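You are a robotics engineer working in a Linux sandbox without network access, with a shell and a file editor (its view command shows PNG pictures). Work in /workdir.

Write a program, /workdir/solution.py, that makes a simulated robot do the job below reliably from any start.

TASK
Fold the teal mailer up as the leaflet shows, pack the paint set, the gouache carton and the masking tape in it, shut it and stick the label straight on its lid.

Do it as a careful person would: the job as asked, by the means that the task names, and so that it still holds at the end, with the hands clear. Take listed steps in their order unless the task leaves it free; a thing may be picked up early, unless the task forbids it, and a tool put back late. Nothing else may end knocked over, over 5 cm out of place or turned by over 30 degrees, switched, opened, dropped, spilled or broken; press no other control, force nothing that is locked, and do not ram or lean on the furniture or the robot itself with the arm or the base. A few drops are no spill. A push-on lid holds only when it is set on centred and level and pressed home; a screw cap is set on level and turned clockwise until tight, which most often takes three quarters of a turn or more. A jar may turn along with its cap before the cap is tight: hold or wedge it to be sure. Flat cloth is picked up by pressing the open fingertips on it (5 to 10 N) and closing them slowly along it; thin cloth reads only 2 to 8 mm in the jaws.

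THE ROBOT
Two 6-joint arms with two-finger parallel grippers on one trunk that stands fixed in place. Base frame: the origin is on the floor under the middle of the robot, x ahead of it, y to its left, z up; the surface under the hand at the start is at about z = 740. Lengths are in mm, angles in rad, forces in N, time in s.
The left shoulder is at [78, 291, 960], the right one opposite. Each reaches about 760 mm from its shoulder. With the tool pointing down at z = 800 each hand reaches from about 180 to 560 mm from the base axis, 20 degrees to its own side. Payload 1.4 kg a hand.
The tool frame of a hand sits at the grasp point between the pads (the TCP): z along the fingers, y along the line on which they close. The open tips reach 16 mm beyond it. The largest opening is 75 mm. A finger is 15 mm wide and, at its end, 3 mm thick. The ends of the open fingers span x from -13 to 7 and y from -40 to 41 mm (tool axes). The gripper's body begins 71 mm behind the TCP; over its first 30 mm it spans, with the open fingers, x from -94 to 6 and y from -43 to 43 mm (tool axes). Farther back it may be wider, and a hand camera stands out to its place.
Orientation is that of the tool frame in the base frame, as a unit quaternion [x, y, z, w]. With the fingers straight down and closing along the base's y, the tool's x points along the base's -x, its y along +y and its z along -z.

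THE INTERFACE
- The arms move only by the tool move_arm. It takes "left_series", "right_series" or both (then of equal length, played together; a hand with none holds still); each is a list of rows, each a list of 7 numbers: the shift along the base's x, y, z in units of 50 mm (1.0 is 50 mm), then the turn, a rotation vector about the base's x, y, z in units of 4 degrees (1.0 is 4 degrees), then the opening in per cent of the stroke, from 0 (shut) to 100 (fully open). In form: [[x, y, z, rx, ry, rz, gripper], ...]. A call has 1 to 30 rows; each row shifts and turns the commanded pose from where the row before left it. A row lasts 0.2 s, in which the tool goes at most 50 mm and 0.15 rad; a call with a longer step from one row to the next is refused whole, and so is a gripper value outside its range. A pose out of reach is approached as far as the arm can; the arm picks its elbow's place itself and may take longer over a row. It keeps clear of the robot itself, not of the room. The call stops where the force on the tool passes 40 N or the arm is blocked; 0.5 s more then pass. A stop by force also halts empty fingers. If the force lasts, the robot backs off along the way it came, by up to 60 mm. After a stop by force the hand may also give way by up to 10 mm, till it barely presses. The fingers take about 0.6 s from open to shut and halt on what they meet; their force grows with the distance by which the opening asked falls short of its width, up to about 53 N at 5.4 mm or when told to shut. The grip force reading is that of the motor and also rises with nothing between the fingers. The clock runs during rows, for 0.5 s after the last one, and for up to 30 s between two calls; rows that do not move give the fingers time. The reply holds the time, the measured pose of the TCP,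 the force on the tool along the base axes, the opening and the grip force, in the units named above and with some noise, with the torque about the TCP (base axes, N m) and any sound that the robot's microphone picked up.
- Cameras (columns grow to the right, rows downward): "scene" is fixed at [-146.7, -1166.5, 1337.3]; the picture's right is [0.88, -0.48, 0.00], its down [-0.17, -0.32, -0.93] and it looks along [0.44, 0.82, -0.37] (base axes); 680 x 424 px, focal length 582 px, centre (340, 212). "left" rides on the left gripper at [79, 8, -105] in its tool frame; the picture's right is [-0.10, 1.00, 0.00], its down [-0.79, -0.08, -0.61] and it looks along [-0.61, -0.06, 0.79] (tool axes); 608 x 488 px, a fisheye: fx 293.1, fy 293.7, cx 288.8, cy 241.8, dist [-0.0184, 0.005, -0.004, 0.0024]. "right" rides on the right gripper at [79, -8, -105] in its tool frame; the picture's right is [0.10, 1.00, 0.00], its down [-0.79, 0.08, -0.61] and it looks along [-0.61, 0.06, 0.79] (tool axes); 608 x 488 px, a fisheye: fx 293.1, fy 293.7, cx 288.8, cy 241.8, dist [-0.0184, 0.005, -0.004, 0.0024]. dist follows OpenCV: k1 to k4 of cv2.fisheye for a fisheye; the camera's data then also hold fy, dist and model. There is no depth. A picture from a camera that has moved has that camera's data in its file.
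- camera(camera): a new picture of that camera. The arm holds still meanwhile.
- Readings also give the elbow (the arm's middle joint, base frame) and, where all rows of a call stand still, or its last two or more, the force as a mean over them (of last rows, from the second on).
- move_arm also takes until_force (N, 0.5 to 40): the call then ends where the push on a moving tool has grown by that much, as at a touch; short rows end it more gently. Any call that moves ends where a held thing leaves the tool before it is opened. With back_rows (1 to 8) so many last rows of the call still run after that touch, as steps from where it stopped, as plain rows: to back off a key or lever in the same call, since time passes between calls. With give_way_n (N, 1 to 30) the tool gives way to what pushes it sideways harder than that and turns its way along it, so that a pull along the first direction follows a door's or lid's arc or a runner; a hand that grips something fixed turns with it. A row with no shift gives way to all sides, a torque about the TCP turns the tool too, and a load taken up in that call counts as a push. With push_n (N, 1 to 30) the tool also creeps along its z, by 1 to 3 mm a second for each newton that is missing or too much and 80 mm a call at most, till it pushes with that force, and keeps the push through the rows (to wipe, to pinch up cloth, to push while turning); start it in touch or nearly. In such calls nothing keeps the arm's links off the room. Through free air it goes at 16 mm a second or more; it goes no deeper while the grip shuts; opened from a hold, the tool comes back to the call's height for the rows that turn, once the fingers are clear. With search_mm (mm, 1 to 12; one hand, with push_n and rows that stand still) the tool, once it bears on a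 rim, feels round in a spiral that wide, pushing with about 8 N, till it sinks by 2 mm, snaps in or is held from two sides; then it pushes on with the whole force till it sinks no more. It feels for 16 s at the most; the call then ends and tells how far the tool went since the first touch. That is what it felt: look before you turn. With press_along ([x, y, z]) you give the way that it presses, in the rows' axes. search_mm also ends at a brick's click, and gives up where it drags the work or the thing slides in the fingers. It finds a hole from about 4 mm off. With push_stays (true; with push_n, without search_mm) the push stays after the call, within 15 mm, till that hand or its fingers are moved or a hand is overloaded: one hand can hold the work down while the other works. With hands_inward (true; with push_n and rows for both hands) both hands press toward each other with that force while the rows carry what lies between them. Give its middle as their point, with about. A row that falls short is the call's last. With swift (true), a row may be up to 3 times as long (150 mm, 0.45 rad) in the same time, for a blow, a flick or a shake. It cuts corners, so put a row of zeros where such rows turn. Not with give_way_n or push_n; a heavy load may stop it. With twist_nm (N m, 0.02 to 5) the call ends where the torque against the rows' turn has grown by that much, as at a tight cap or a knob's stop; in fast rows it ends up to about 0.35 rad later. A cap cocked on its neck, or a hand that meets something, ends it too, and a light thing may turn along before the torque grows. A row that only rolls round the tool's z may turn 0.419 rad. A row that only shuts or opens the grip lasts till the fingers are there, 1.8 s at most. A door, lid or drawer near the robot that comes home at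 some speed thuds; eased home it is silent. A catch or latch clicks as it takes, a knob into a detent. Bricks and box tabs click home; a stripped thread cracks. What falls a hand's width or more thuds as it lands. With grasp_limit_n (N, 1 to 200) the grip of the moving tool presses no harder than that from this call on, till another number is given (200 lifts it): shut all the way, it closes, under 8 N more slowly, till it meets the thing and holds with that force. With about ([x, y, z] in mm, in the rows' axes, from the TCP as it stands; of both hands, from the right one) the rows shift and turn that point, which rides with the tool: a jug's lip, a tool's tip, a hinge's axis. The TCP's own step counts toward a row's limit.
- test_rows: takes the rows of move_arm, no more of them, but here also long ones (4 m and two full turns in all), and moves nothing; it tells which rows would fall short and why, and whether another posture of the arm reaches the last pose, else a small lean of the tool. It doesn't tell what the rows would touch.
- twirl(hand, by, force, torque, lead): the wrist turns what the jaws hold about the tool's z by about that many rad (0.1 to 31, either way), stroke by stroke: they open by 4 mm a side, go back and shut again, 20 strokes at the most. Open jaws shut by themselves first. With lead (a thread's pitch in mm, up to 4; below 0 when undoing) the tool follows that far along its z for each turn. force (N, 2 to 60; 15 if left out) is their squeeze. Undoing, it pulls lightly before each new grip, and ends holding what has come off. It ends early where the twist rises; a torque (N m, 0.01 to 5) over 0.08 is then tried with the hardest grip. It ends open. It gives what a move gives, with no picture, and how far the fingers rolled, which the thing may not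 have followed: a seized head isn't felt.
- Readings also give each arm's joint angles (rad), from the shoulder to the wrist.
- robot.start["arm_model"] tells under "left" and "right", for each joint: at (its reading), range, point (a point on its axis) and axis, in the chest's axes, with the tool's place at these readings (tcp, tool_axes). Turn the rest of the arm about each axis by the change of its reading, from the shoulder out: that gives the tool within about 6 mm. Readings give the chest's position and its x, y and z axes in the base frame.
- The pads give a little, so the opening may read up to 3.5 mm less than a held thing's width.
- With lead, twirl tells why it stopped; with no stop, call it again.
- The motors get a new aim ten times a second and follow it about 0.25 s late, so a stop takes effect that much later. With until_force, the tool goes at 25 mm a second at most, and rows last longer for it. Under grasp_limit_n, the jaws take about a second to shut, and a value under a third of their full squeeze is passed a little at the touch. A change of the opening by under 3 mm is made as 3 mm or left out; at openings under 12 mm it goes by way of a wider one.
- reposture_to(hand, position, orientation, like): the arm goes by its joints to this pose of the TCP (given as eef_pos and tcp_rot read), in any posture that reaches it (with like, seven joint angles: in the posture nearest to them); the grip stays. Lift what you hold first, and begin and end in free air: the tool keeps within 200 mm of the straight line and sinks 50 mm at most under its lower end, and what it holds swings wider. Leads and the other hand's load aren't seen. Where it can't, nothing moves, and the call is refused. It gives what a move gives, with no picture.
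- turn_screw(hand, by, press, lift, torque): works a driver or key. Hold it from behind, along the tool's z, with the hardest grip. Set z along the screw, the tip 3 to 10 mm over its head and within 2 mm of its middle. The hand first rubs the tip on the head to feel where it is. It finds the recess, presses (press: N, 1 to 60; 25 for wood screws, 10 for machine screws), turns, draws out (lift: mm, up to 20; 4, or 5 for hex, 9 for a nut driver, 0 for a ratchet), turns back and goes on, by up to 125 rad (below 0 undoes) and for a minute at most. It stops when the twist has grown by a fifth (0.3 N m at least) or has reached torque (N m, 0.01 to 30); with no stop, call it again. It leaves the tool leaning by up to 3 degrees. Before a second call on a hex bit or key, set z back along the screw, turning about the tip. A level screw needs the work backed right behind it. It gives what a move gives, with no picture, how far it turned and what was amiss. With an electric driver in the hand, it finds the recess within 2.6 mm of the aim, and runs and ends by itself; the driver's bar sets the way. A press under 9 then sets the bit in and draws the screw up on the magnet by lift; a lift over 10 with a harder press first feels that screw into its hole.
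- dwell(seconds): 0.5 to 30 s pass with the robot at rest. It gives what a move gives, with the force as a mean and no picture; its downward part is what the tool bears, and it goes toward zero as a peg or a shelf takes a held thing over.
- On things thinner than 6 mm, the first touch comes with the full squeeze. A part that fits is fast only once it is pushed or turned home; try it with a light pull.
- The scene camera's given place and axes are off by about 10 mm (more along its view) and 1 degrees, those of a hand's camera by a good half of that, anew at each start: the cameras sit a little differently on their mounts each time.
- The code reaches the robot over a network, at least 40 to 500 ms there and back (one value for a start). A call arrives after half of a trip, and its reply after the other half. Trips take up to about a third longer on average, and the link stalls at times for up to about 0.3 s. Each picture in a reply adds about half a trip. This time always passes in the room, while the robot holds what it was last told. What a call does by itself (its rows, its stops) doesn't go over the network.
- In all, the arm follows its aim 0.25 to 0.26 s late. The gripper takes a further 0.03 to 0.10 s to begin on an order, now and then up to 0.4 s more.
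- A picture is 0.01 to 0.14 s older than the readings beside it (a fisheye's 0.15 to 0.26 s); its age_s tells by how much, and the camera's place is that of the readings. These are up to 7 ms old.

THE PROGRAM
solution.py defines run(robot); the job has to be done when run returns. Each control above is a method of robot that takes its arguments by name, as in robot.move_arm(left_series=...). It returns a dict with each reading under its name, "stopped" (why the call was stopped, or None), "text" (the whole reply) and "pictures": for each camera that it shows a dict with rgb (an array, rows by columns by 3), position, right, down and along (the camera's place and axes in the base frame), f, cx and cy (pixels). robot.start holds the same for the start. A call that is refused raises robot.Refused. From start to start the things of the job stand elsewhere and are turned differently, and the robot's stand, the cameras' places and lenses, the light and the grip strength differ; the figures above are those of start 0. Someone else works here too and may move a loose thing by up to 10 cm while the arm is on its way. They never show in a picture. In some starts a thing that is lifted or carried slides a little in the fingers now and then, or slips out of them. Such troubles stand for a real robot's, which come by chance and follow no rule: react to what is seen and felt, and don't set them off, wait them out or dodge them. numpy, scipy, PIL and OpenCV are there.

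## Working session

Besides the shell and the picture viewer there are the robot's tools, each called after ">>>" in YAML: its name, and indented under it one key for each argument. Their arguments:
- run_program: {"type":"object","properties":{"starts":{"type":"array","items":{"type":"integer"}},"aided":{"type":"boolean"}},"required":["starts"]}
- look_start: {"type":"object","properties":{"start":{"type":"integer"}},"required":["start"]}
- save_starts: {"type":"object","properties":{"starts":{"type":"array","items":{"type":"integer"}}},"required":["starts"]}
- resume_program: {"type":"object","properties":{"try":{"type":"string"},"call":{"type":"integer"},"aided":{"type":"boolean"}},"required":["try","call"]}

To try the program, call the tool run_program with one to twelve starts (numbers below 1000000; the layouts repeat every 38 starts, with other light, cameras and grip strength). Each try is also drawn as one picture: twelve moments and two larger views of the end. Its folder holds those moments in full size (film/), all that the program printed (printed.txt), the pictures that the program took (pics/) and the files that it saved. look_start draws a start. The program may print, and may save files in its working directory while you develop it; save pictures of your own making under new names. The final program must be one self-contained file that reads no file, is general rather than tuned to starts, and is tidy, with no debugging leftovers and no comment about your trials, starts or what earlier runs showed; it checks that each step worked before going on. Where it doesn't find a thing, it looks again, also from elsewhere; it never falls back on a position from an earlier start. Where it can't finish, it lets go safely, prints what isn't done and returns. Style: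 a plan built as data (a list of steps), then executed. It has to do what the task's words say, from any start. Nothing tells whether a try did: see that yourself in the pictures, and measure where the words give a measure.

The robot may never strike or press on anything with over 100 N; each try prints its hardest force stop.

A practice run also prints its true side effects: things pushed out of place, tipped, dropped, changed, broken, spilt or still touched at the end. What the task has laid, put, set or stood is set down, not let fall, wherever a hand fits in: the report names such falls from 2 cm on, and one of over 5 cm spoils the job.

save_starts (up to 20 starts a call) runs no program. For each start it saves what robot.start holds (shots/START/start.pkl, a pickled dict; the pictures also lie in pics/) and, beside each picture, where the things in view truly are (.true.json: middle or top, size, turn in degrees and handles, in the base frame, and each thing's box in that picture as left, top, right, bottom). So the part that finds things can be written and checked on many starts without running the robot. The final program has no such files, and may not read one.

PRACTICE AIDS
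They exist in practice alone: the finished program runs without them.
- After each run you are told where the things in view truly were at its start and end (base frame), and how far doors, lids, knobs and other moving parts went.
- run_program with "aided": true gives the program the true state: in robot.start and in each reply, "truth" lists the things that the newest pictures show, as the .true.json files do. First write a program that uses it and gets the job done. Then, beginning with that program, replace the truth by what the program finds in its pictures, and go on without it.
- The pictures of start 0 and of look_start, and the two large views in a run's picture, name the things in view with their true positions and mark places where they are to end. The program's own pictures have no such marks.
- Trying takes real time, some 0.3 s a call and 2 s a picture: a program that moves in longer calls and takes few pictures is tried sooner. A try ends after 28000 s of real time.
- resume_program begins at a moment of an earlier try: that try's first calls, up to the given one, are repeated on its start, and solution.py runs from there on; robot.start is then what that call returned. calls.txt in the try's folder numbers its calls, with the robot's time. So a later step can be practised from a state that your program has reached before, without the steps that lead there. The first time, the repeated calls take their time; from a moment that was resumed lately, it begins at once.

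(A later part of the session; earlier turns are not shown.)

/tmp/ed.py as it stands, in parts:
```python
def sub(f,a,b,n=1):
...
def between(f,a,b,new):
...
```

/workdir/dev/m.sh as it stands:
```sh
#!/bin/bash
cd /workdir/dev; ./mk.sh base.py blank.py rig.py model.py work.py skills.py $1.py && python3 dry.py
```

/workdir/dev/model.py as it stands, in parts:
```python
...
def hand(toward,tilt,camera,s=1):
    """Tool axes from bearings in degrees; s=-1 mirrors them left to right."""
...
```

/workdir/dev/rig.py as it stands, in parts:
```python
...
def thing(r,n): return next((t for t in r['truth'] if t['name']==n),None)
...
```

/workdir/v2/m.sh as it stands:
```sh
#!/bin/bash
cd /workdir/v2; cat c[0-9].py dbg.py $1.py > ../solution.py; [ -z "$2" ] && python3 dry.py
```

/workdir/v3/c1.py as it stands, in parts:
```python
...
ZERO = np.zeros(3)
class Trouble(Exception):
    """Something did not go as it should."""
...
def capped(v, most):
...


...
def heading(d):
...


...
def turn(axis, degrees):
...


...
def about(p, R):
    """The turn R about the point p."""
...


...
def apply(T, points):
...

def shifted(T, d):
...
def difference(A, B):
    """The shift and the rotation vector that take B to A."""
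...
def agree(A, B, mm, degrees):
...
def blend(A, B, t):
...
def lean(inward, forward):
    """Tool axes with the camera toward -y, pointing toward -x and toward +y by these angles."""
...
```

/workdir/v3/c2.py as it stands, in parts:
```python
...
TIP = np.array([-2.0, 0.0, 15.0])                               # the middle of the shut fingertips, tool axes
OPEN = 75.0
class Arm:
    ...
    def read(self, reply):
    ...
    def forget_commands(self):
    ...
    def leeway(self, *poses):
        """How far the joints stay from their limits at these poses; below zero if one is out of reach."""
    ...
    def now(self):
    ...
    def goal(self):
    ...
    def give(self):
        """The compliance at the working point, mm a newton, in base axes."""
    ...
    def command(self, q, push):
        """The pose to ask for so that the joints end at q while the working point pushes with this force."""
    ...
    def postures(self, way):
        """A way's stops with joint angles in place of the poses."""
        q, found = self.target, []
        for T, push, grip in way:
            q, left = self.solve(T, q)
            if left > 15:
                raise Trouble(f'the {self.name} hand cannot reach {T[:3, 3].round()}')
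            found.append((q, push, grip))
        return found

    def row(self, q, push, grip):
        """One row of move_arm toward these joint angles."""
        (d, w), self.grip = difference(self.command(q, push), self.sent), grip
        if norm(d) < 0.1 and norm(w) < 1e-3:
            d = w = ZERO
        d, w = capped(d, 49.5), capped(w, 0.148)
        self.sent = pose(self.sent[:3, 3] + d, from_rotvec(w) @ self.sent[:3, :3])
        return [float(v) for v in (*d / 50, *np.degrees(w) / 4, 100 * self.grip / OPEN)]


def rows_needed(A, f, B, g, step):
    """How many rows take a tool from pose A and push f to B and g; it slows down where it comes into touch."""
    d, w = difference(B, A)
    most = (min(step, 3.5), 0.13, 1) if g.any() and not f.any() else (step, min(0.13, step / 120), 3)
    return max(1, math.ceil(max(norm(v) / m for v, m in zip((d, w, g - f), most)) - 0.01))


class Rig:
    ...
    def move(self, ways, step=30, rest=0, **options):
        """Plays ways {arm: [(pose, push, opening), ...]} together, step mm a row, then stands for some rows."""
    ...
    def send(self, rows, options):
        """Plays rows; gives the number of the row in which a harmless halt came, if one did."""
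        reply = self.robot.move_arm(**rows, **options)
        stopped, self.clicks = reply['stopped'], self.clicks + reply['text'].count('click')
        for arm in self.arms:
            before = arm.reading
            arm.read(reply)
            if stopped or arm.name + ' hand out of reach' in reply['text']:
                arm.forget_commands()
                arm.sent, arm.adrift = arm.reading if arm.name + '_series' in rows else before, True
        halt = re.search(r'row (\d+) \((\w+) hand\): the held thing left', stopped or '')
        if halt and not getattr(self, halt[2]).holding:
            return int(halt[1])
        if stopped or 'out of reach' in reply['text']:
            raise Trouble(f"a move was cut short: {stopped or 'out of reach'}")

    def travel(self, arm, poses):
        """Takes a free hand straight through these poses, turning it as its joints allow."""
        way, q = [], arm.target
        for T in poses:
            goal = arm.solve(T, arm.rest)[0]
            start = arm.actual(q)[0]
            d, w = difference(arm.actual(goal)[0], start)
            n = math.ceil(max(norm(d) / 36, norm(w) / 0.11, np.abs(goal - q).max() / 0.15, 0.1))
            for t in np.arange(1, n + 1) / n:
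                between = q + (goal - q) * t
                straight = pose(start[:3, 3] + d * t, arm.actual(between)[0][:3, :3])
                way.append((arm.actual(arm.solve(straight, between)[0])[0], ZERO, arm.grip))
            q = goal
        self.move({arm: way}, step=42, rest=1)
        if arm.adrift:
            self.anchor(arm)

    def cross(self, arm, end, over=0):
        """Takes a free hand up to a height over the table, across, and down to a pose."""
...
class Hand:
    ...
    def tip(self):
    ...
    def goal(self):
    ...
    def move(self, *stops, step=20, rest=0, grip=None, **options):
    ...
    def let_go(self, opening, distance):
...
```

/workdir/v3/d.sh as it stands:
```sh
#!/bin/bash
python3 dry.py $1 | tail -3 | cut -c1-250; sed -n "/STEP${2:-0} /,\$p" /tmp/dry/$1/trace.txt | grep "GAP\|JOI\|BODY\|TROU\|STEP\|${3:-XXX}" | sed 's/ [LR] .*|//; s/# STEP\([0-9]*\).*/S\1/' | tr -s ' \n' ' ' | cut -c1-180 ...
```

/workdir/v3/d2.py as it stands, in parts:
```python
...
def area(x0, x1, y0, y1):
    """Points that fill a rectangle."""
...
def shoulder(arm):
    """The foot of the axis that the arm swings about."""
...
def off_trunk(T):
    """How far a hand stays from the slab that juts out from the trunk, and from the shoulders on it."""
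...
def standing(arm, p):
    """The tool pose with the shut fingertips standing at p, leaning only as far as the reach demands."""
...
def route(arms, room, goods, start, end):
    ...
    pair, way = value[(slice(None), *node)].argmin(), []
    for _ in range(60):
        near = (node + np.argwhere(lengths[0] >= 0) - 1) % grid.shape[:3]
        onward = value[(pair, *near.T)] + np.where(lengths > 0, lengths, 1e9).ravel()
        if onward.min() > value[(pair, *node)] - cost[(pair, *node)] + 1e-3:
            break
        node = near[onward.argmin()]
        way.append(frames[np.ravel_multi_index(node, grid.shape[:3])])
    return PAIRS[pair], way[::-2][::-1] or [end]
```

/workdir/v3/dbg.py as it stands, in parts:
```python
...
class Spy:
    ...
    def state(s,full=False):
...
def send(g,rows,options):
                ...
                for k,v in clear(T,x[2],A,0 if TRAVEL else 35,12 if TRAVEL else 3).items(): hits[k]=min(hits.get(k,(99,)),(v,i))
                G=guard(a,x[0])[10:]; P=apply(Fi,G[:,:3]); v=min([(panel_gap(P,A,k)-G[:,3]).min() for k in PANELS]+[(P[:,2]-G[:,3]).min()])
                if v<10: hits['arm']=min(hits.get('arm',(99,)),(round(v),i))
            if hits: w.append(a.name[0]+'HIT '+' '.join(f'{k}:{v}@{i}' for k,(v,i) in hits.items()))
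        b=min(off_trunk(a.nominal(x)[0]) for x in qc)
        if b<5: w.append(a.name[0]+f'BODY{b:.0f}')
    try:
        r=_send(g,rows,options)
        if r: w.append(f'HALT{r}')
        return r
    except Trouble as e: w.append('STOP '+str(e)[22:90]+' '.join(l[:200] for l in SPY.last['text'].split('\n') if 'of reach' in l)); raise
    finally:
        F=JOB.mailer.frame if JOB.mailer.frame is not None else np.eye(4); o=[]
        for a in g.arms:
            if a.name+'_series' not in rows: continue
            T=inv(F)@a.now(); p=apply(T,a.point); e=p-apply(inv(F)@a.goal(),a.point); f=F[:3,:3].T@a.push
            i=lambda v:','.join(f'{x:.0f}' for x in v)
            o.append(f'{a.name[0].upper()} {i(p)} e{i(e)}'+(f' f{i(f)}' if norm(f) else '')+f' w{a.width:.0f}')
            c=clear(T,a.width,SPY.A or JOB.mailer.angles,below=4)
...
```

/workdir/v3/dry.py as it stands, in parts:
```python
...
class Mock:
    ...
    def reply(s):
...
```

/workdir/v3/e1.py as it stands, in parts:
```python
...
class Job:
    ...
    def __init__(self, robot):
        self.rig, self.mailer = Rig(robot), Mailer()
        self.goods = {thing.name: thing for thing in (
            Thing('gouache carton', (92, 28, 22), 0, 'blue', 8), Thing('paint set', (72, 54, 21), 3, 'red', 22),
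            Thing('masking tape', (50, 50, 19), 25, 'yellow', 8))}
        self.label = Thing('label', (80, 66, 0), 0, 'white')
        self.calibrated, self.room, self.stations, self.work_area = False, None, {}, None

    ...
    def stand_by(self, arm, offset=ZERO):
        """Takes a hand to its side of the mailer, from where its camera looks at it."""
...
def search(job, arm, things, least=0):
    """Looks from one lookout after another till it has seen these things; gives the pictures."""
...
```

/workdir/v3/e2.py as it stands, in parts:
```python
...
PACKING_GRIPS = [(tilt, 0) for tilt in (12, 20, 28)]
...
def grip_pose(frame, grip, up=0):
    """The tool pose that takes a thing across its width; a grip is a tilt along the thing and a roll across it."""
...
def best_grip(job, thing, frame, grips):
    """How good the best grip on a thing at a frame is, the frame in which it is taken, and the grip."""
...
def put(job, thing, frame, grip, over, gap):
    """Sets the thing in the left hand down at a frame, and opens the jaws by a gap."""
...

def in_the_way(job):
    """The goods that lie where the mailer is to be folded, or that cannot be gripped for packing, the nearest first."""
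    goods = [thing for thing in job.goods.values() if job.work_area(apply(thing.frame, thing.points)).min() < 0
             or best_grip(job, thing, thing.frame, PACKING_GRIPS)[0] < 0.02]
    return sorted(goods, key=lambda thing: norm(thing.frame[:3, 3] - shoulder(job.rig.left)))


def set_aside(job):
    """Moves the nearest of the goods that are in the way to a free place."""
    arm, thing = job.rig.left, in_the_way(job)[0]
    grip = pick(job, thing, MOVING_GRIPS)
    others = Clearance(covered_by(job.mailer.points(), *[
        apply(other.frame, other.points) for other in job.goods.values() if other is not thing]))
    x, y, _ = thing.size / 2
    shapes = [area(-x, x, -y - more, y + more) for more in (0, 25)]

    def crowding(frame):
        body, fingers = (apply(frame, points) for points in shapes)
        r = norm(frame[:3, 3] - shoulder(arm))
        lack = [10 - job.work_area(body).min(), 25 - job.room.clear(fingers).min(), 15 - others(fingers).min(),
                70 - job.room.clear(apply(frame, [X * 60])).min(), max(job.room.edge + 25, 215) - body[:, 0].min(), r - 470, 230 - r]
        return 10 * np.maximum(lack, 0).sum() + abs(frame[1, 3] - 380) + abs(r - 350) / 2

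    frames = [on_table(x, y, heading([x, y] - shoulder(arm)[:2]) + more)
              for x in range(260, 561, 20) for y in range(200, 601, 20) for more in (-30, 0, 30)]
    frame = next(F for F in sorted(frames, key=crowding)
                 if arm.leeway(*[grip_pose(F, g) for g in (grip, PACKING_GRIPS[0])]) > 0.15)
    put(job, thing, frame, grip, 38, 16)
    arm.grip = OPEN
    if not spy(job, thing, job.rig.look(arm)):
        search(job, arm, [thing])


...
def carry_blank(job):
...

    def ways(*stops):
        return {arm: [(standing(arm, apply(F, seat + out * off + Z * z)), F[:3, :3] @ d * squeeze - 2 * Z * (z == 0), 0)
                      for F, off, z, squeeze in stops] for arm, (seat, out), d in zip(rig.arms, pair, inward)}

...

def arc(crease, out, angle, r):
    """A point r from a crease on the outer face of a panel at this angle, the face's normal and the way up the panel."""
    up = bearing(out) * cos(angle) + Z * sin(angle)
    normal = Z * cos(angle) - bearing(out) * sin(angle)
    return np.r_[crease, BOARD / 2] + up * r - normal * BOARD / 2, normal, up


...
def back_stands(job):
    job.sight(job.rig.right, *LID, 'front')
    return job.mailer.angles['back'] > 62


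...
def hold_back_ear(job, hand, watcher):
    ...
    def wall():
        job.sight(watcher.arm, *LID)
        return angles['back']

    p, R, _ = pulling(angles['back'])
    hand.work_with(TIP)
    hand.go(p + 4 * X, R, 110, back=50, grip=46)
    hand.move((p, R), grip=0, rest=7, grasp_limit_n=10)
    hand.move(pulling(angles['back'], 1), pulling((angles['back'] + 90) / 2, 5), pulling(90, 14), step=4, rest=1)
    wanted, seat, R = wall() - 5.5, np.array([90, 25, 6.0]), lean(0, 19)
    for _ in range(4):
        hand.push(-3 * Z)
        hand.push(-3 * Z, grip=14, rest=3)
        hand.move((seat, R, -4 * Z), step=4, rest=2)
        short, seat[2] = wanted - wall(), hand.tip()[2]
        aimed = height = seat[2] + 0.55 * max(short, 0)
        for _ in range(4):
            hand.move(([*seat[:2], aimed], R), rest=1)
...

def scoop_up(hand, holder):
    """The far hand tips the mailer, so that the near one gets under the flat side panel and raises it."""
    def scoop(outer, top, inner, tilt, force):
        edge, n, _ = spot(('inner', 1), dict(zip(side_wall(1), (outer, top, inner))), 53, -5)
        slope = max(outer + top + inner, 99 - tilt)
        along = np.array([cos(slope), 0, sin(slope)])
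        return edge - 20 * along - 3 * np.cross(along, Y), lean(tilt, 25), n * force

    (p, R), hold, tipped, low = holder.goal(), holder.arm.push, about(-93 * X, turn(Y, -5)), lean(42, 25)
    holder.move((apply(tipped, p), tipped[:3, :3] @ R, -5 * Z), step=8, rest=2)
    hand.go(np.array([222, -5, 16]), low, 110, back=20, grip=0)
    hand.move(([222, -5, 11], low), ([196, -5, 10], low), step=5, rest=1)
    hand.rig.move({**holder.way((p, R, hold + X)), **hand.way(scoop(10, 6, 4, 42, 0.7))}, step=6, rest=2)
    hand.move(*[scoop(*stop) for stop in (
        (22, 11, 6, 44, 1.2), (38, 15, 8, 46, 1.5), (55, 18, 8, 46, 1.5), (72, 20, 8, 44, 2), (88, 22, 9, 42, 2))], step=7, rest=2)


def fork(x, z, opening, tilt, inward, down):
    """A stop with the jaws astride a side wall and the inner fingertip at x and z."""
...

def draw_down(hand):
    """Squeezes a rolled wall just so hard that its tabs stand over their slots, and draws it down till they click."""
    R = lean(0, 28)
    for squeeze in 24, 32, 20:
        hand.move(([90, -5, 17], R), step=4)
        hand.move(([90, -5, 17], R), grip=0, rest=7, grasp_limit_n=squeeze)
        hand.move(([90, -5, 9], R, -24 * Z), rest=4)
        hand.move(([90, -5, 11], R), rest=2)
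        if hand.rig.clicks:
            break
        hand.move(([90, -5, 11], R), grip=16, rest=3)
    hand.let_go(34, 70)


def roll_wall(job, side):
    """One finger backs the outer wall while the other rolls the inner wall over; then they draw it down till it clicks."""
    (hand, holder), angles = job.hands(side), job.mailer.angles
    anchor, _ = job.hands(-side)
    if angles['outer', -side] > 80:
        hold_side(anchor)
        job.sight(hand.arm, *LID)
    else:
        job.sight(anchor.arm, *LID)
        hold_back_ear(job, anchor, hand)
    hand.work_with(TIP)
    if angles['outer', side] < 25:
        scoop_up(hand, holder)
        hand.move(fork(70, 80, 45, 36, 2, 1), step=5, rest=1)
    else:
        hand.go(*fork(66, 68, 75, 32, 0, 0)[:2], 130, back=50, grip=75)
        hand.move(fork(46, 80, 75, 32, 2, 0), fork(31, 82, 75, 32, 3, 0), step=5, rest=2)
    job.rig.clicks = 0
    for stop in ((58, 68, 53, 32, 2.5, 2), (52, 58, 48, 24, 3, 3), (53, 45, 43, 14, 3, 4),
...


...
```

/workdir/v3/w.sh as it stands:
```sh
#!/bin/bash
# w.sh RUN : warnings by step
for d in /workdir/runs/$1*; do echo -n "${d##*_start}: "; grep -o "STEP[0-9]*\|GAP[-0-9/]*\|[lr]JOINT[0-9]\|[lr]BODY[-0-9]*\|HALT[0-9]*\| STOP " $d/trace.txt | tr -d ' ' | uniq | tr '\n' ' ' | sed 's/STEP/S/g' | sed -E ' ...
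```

```bash
cd /workdir/v3; python3 - <<'E'
from ed import *
# --- out of reach
sub('c2.py','''        q, found = self.target, []
        for T, push, grip in way:''','''        q, found, self.history = self.target, [], []
        for T, push, grip in way:''')
sub('c2.py','''        (d, w), self.grip = difference(self.command(q, push), self.sent), grip
''','''        self.history.append((self.sent, self.target, self.bend, self.push))
        (d, w), self.grip = difference(self.command(q, push), self.sent), grip
''')
sub('c2.py','''100 * self.grip / OPEN)]
''','''100 * self.grip / OPEN)]

    def fall_short(self, row, distance):
        """Takes in that a call has ended this far short of one of its rows; gives how much of the way is left."""
        wanted, aimed = self.goal(), [state[0] for state in self.history[1:]] + [self.sent]
        before, self.target, self.bend, self.push = self.history[row - 1]
        length = norm(difference(aimed[row - 1], before)[0])
        self.sent, self.adrift = blend(aimed[row - 1], before, min(1, distance / (length + 0.01))), True
        return norm(difference(wanted, self.goal())[0])
''')
between('c2.py','''        for arm in self.arms:
            before = arm.reading''','''    def travel(''','''        for arm in self.arms:
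            before = arm.reading
            arm.read(reply)
            if stopped:
                arm.forget_commands()
                arm.sent, arm.adrift = arm.reading if arm.name + '_series' in rows else before, True
        halt = re.search(r'row (\\d+) \\((\\w+) hand\\): the held thing left', stopped or '')
        if halt and not getattr(self, halt[2]).holding:
            return int(halt[1])
        if stopped:
            raise Trouble(stopped)
        short = re.search(r'(\\w+) hand out of reach\\D*(\\d+)(?:.*?short by ([\\d.]+) mm)?', reply['text'])
        if short and max(arm.fall_short(int(short[2]), float(short[3] or 0) * (arm.name == short[1]))
                         for arm in self.arms if arm.name + '_series' in rows) > 12:
            raise Trouble(f'the {short[1]} arm is held back by the robot itself')

''')
# --- set aside
sub('e1.py','self.calibrated, self.room, self.stations, self.work_area = False, None, {}, None','self.calibrated, self.room, self.stations, self.work_area, self.aside = False, None, {}, None, {}')
between('e2.py','''def in_the_way(job):''','''def set_aside(job):''','''def in_the_way(job):
    """The goods that lie where the mailer is to be folded, or that cannot be gripped for packing, the nearest first."""
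    def hinders(thing):
        if thing in job.aside and agree(thing.frame, job.aside[thing], 20, 181):
            return False
        return job.work_area(apply(thing.frame, thing.points)).min() < 0 or best_grip(job, thing, thing.frame, PACKING_GRIPS)[0] < 0.02

    return sorted(filter(hinders, job.goods.values()), key=lambda thing: norm(thing.frame[:3, 3] - shoulder(job.rig.left)))


''')
sub('e2.py','''215) - body[:, 0].min(), r - 470, 230 - r]''','''215) - body[:, 0].min(), r - 470, 230 - r,
                *[18 - off_trunk(grip_pose(frame, g)) for g in grips]]''')
sub('e2.py','''    shapes = [area(-x, x, -y - more, y + more) for more in (0, 25)]''','''    shapes, grips = [area(-x, x, -y - more, y + more) for more in (0, 25)], [grip, PACKING_GRIPS[0]]''')
sub('e2.py','''    frame = next(F for F in sorted(frames, key=crowding)
                 if arm.leeway(*[grip_pose(F, g) for g in (grip, PACKING_GRIPS[0])]) > 0.15)
    put(job, thing, frame, grip, 38, 16)''','''    job.aside[thing] = next(F for F in sorted(frames, key=crowding) if arm.leeway(*[grip_pose(F, g) for g in grips]) > 0.15)
    put(job, thing, job.aside[thing], grip, 38, 16)''')
# --- carry
between('e2.py','''    def ways(*stops):
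        return {arm: [(standing''','''def arc(crease''','''    def ways(*stops, pulls=(ZERO, ZERO)):
        return {arm: [(standing(arm, apply(F, seat + out * off + Z * z)), F[:3, :3] @ d * squeeze - 2 * Z * (z == 0) + pull, 0)
                      for F, off, z, squeeze in stops] for arm, (seat, out), d, pull in zip(rig.arms, pair, inward, pulls)}

    def lags(frame):
        tips, wanted = np.array([apply(arm.now(), TIP) for arm in rig.arms]), apply(frame, seats)
        spin = turn(Z, heading(wanted[1] - wanted[0]) - heading(tips[1] - tips[0]))
        return (apply(about(tips.mean(0), spin), tips) - tips + (wanted - tips).mean(0)) * [1, 1, 0]

    for arm, ((T, _, _),) in ways((start, 16, 40, 0)).items():
        arm.point, arm.grip = TIP, 0
        rig.cross(arm, T, 110)
    rig.move(ways((start, 16, 10, 0), (start, 16, 0, 0)), step=10, rest=1)
    rig.move(ways((start, 0, 0, 3.5)), step=6, rest=1)
    drags = np.array([2.5, 2.5])
    for frame in frames + [end] * 3:
        ahead = np.array([capped(lag / 10, 1) for lag in lags(frame)])
        if frame is end and norm(ahead, axis=1).max() < 0.5:
            break
        rig.move(ways((frame, 0, 0, 3.5), pulls=ahead * drags[:, None]), step=12)
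        more = [lag @ way / (way @ arm.give() @ way + 1) for arm, lag, way in zip(rig.arms, lags(frame), ahead)]
        drags = np.clip(drags + np.clip(more, -2, 2), 0, 8)
    end = shifted(end, -lags(end).mean(0))
    rig.move(ways((end, 0, 0, 0), (end, 16, 4, 0), (end, 16, 50, 0)), step=15)
    job.mailer.frame = end


''')
sub('d2.py','way[::-2][::-1] or [end]','way or [end]')
# --- roll
sub('e2.py',"angles['back'] > 62","angles['back'] > 70")
sub('e2.py','''    wanted, seat, R = wall() - 5.5, np.array([90, 25, 6.0]), lean(0, 19)''','''    hand.push(-4 * Z)
    wanted, seat, R = np.clip(wall() - 4.5, 85.5, 88.5), np.array([90, 25, 6.0]), lean(0, 19)''')
between('e2.py','''    if angles['outer', side] < 25:
        scoop_up''','''    draw_down(hand)
    job.stand_by(hand.arm)
    holder.let_go(34, 70)''','''    scoop_up(hand, holder)
    job.rig.clicks = 0
    for stop in ((70, 80, 45, 36, 2, 1), (58, 68, 53, 32, 2.5, 2), (52, 58, 48, 24, 3, 3), (53, 45, 43, 14, 3, 4),
                 (57, 33, 38, 6, 3, 4), (63, 22, 32, 2, 3, 4), (68, 13, 30, 0, 2, 3)):
        hand.move(fork(*stop), step=5, rest=1)
        if hand.tip()[2] > hand.goal()[0][2] + 25:
            hand.move(fork(70, 85, 45, 36, 0, 0), fork(150, 110, 45, 36, 0, 0), step=10)
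            raise Trouble('the inner wall does not roll over')
''')
E
cat ed.py; grep -n "def agree" -A4 c1.py; grep -n "def capped" -A3 c1.py; sed -n '/^def carry_blank/,/^def arc/p' e2.py | tail -8; sed -n '/^def roll_wall/,/^def latch/p' e2.py | tail -14;  sed -i "s/'STOP '+str(e)\[22:90\]+' '.join(l\[:200\] for/'STOP '+str(e)[:75]+' '.join(l[58:140] for/" dbg.py; sed -i "s/        if r: w.append(f'HALT{r}')/        if r: w.append(f'HALT{r}')\n        if 'of reach' in SPY.last['text']: w.append('SHORT')/" dbg.py; sed -i 's/HALT\[0-9\]\*/HALT[0-9]*\\|SHORT/' w.sh; ./d.sh 10
```

```text
def sub(f,a,b,n=1):
    s=open('/workdir/v3/'+f).read(); assert s.count(a)>=1 and (n==0 or s.count(a)==n),(f,a,s.count(a)); open('/workdir/v3/'+f,'w').write(s.replace(a,b))
def between(f,a,b,new):
    s=open('/workdir/v3/'+f).read(); i=s.index(a); j=s.index(b,i+1) if b else len(s); open('/workdir/v3/'+f,'w').write(s[:i]+new+s[j:])
106:def agree(A, B, mm, degrees):
107-    d, w = difference(A, B)
108-    return norm(d) < mm and norm(w) < math.radians(degrees)
109-
110-
33:def capped(v, most):
34-    return v * most / max(norm(v), most)
35-
36-
        more = [lag @ way / (way @ arm.give() @ way + 1) for arm, lag, way in zip(rig.arms, lags(frame), ahead)]
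        drags = np.clip(drags + np.clip(more, -2, 2), 0, 8)
    end = shifted(end, -lags(end).mean(0))
    rig.move(ways((end, 0, 0, 0), (end, 16, 4, 0), (end, 16, 50, 0)), step=15)
    job.mailer.frame = end


def arc(crease, out, angle, r):
                 (57, 33, 38, 6, 3, 4), (63, 22, 32, 2, 3, 4), (68, 13, 30, 0, 2, 3)):
        hand.move(fork(*stop), step=5, rest=1)
        if hand.tip()[2] > hand.goal()[0][2] + 25:
            hand.move(fork(70, 85, 45, 36, 0, 0), fork(150, 110, 45, 36, 0, 0), step=10)
            raise Trouble('the inner wall does not roll over')
    draw_down(hand)
    job.stand_by(hand.arm)
    holder.let_go(34, 70)
    job.stand_by(holder.arm)
    angles.update(zip(side_wall(side), (90, 82, 98)), back=89, front=89)
    angles['front ear', side] = angles['back ear', side] = 90


def latch_wall(job, side):
 S0 S1 S2 S3 S4 S5 S6 S7 S8 S9 S10 S11 S12 S13 S14 S15 S16 331 lBODY 333 lBODY 346 lBODY 348 lBODY S17 S18 S19 S20 S21 441 GAP-2/19 442 GAP-2/18 443 GAP-2/4 444 GAP-3/6 445 GAP-3/20 446 GAP8/21 448 GAP26/1 
Traceback (most recent call last):
  File "/workdir/solution.py", line 2128, in run
    try: experiment(robot)
         ~~~~~~~~~~^^^^^^^
  File "/workdir/solution.py", line 2138, in experiment
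    go(*[(0,0,-40)]*4,(0,0,0))
    ~~^^^^^^^^^^^^^^^^^^^^^^^^
  File "/workdir/solution.py", line 2137, in go
    r=robot.move_arm(right_series=[[*(np.array(d)/50),0,0,0,100] for d in rows]); print(r['right_eef_pos'],r['right_tcp_rot'],r['stopped'],[l for l in r['text'].split('\n') if 'reach' in l])
  File "/workdir/v3/dry.py", line 27, in move_arm
    s.t+=.7+.2*len(left_series or right_series); return s.reply()
                                                        ~~~~~~~^^
  File "/workdir/v3/dry.py", line 17, in reply
    for a in s.g.arms:
             ^^^
AttributeError: 'Mock' object has no attribute 'g'

During handling of the above exception, another exception occurred:

Traceback (most recent call last):
  File "/workdir/v3/dry.py", line 33, in <module>
    ns['run'](Mock())
    ~~~~~~~~~^^^^^^^^
  File "/workdir/solution.py", line 2130, in run
    except Exception as e: SPY.log(traceback.format_exc()); say('CRASH',repr(e)[:100])
                           ^^^^^^^
AttributeError: 'NoneType' object has no attribute 'log'
```

```bash
cd /workdir/v3 2>/dev/null && ls && wc -l [cde][0-9].py && cat m.sh d.sh w.sh u.sh; ls /workdir
```

```text
c1.py
c2.py
c3.py
c4.py
d.sh
d1.py
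d2.py
dbg.py
dry.py
drypatch.py
e1.py
e2.py
e3.py
ed.py
f.sh
m.sh
off.py
p.py
room.py
t.sh
u.sh
w.sh
x1.py
x2.py
  165 c1.py
  354 c2.py
  254 c3.py
   51 c4.py
   89 d1.py
  144 d2.py
  144 e1.py
  510 e2.py
  252 e3.py
 1963 total
#!/bin/bash
# m.sh 'python lines' : builds the instrumented solution
cd /workdir/v3; (cat [cde][0-9].py dbg.py; echo "$1"; [ -n "$2" ] && cat $2.py) > ../solution.py; python3 -m py_compile ../solution.py
#!/bin/bash
python3 dry.py $1 | tail -3 | cut -c1-250; sed -n "/STEP${2:-0} /,\$p" /tmp/dry/$1/trace.txt | grep "GAP\|JOI\|BODY\|TROU\|STEP\|${3:-XXX}" | sed 's/ [LR] .*|//; s/# STEP\([0-9]*\).*/S\1/' | tr -s ' \n' ' ' | cut -c1-1800; echo
#!/bin/bash
# w.sh RUN : warnings by step
for d in /workdir/runs/$1*; do echo -n "${d##*_start}: "; grep -o "STEP[0-9]*\|GAP[-0-9/]*\|[lr]JOINT[0-9]\|[lr]BODY[-0-9]*\|HALT[0-9]*\|SHORT\| STOP " $d/trace.txt | tr -d ' ' | uniq | tr '\n' ' ' | sed 's/STEP/S/g' | sed -E ':a; s/S[0-9]+ (S[0-9]+ )/\1/; ta' | cut -c1-${W:-400}; echo; done
#!/bin/bash
./t.sh "$@" | sed 's/# STEP\([0-9]*\)[^#]*/#S\1 /; s/ *$//' | cut -c1-${W:-150} | grep -v '|$' | tr '\n' ';'; echo
__pycache__
dev
pics
runs
shots
solution.py
start0
v2
v3
```

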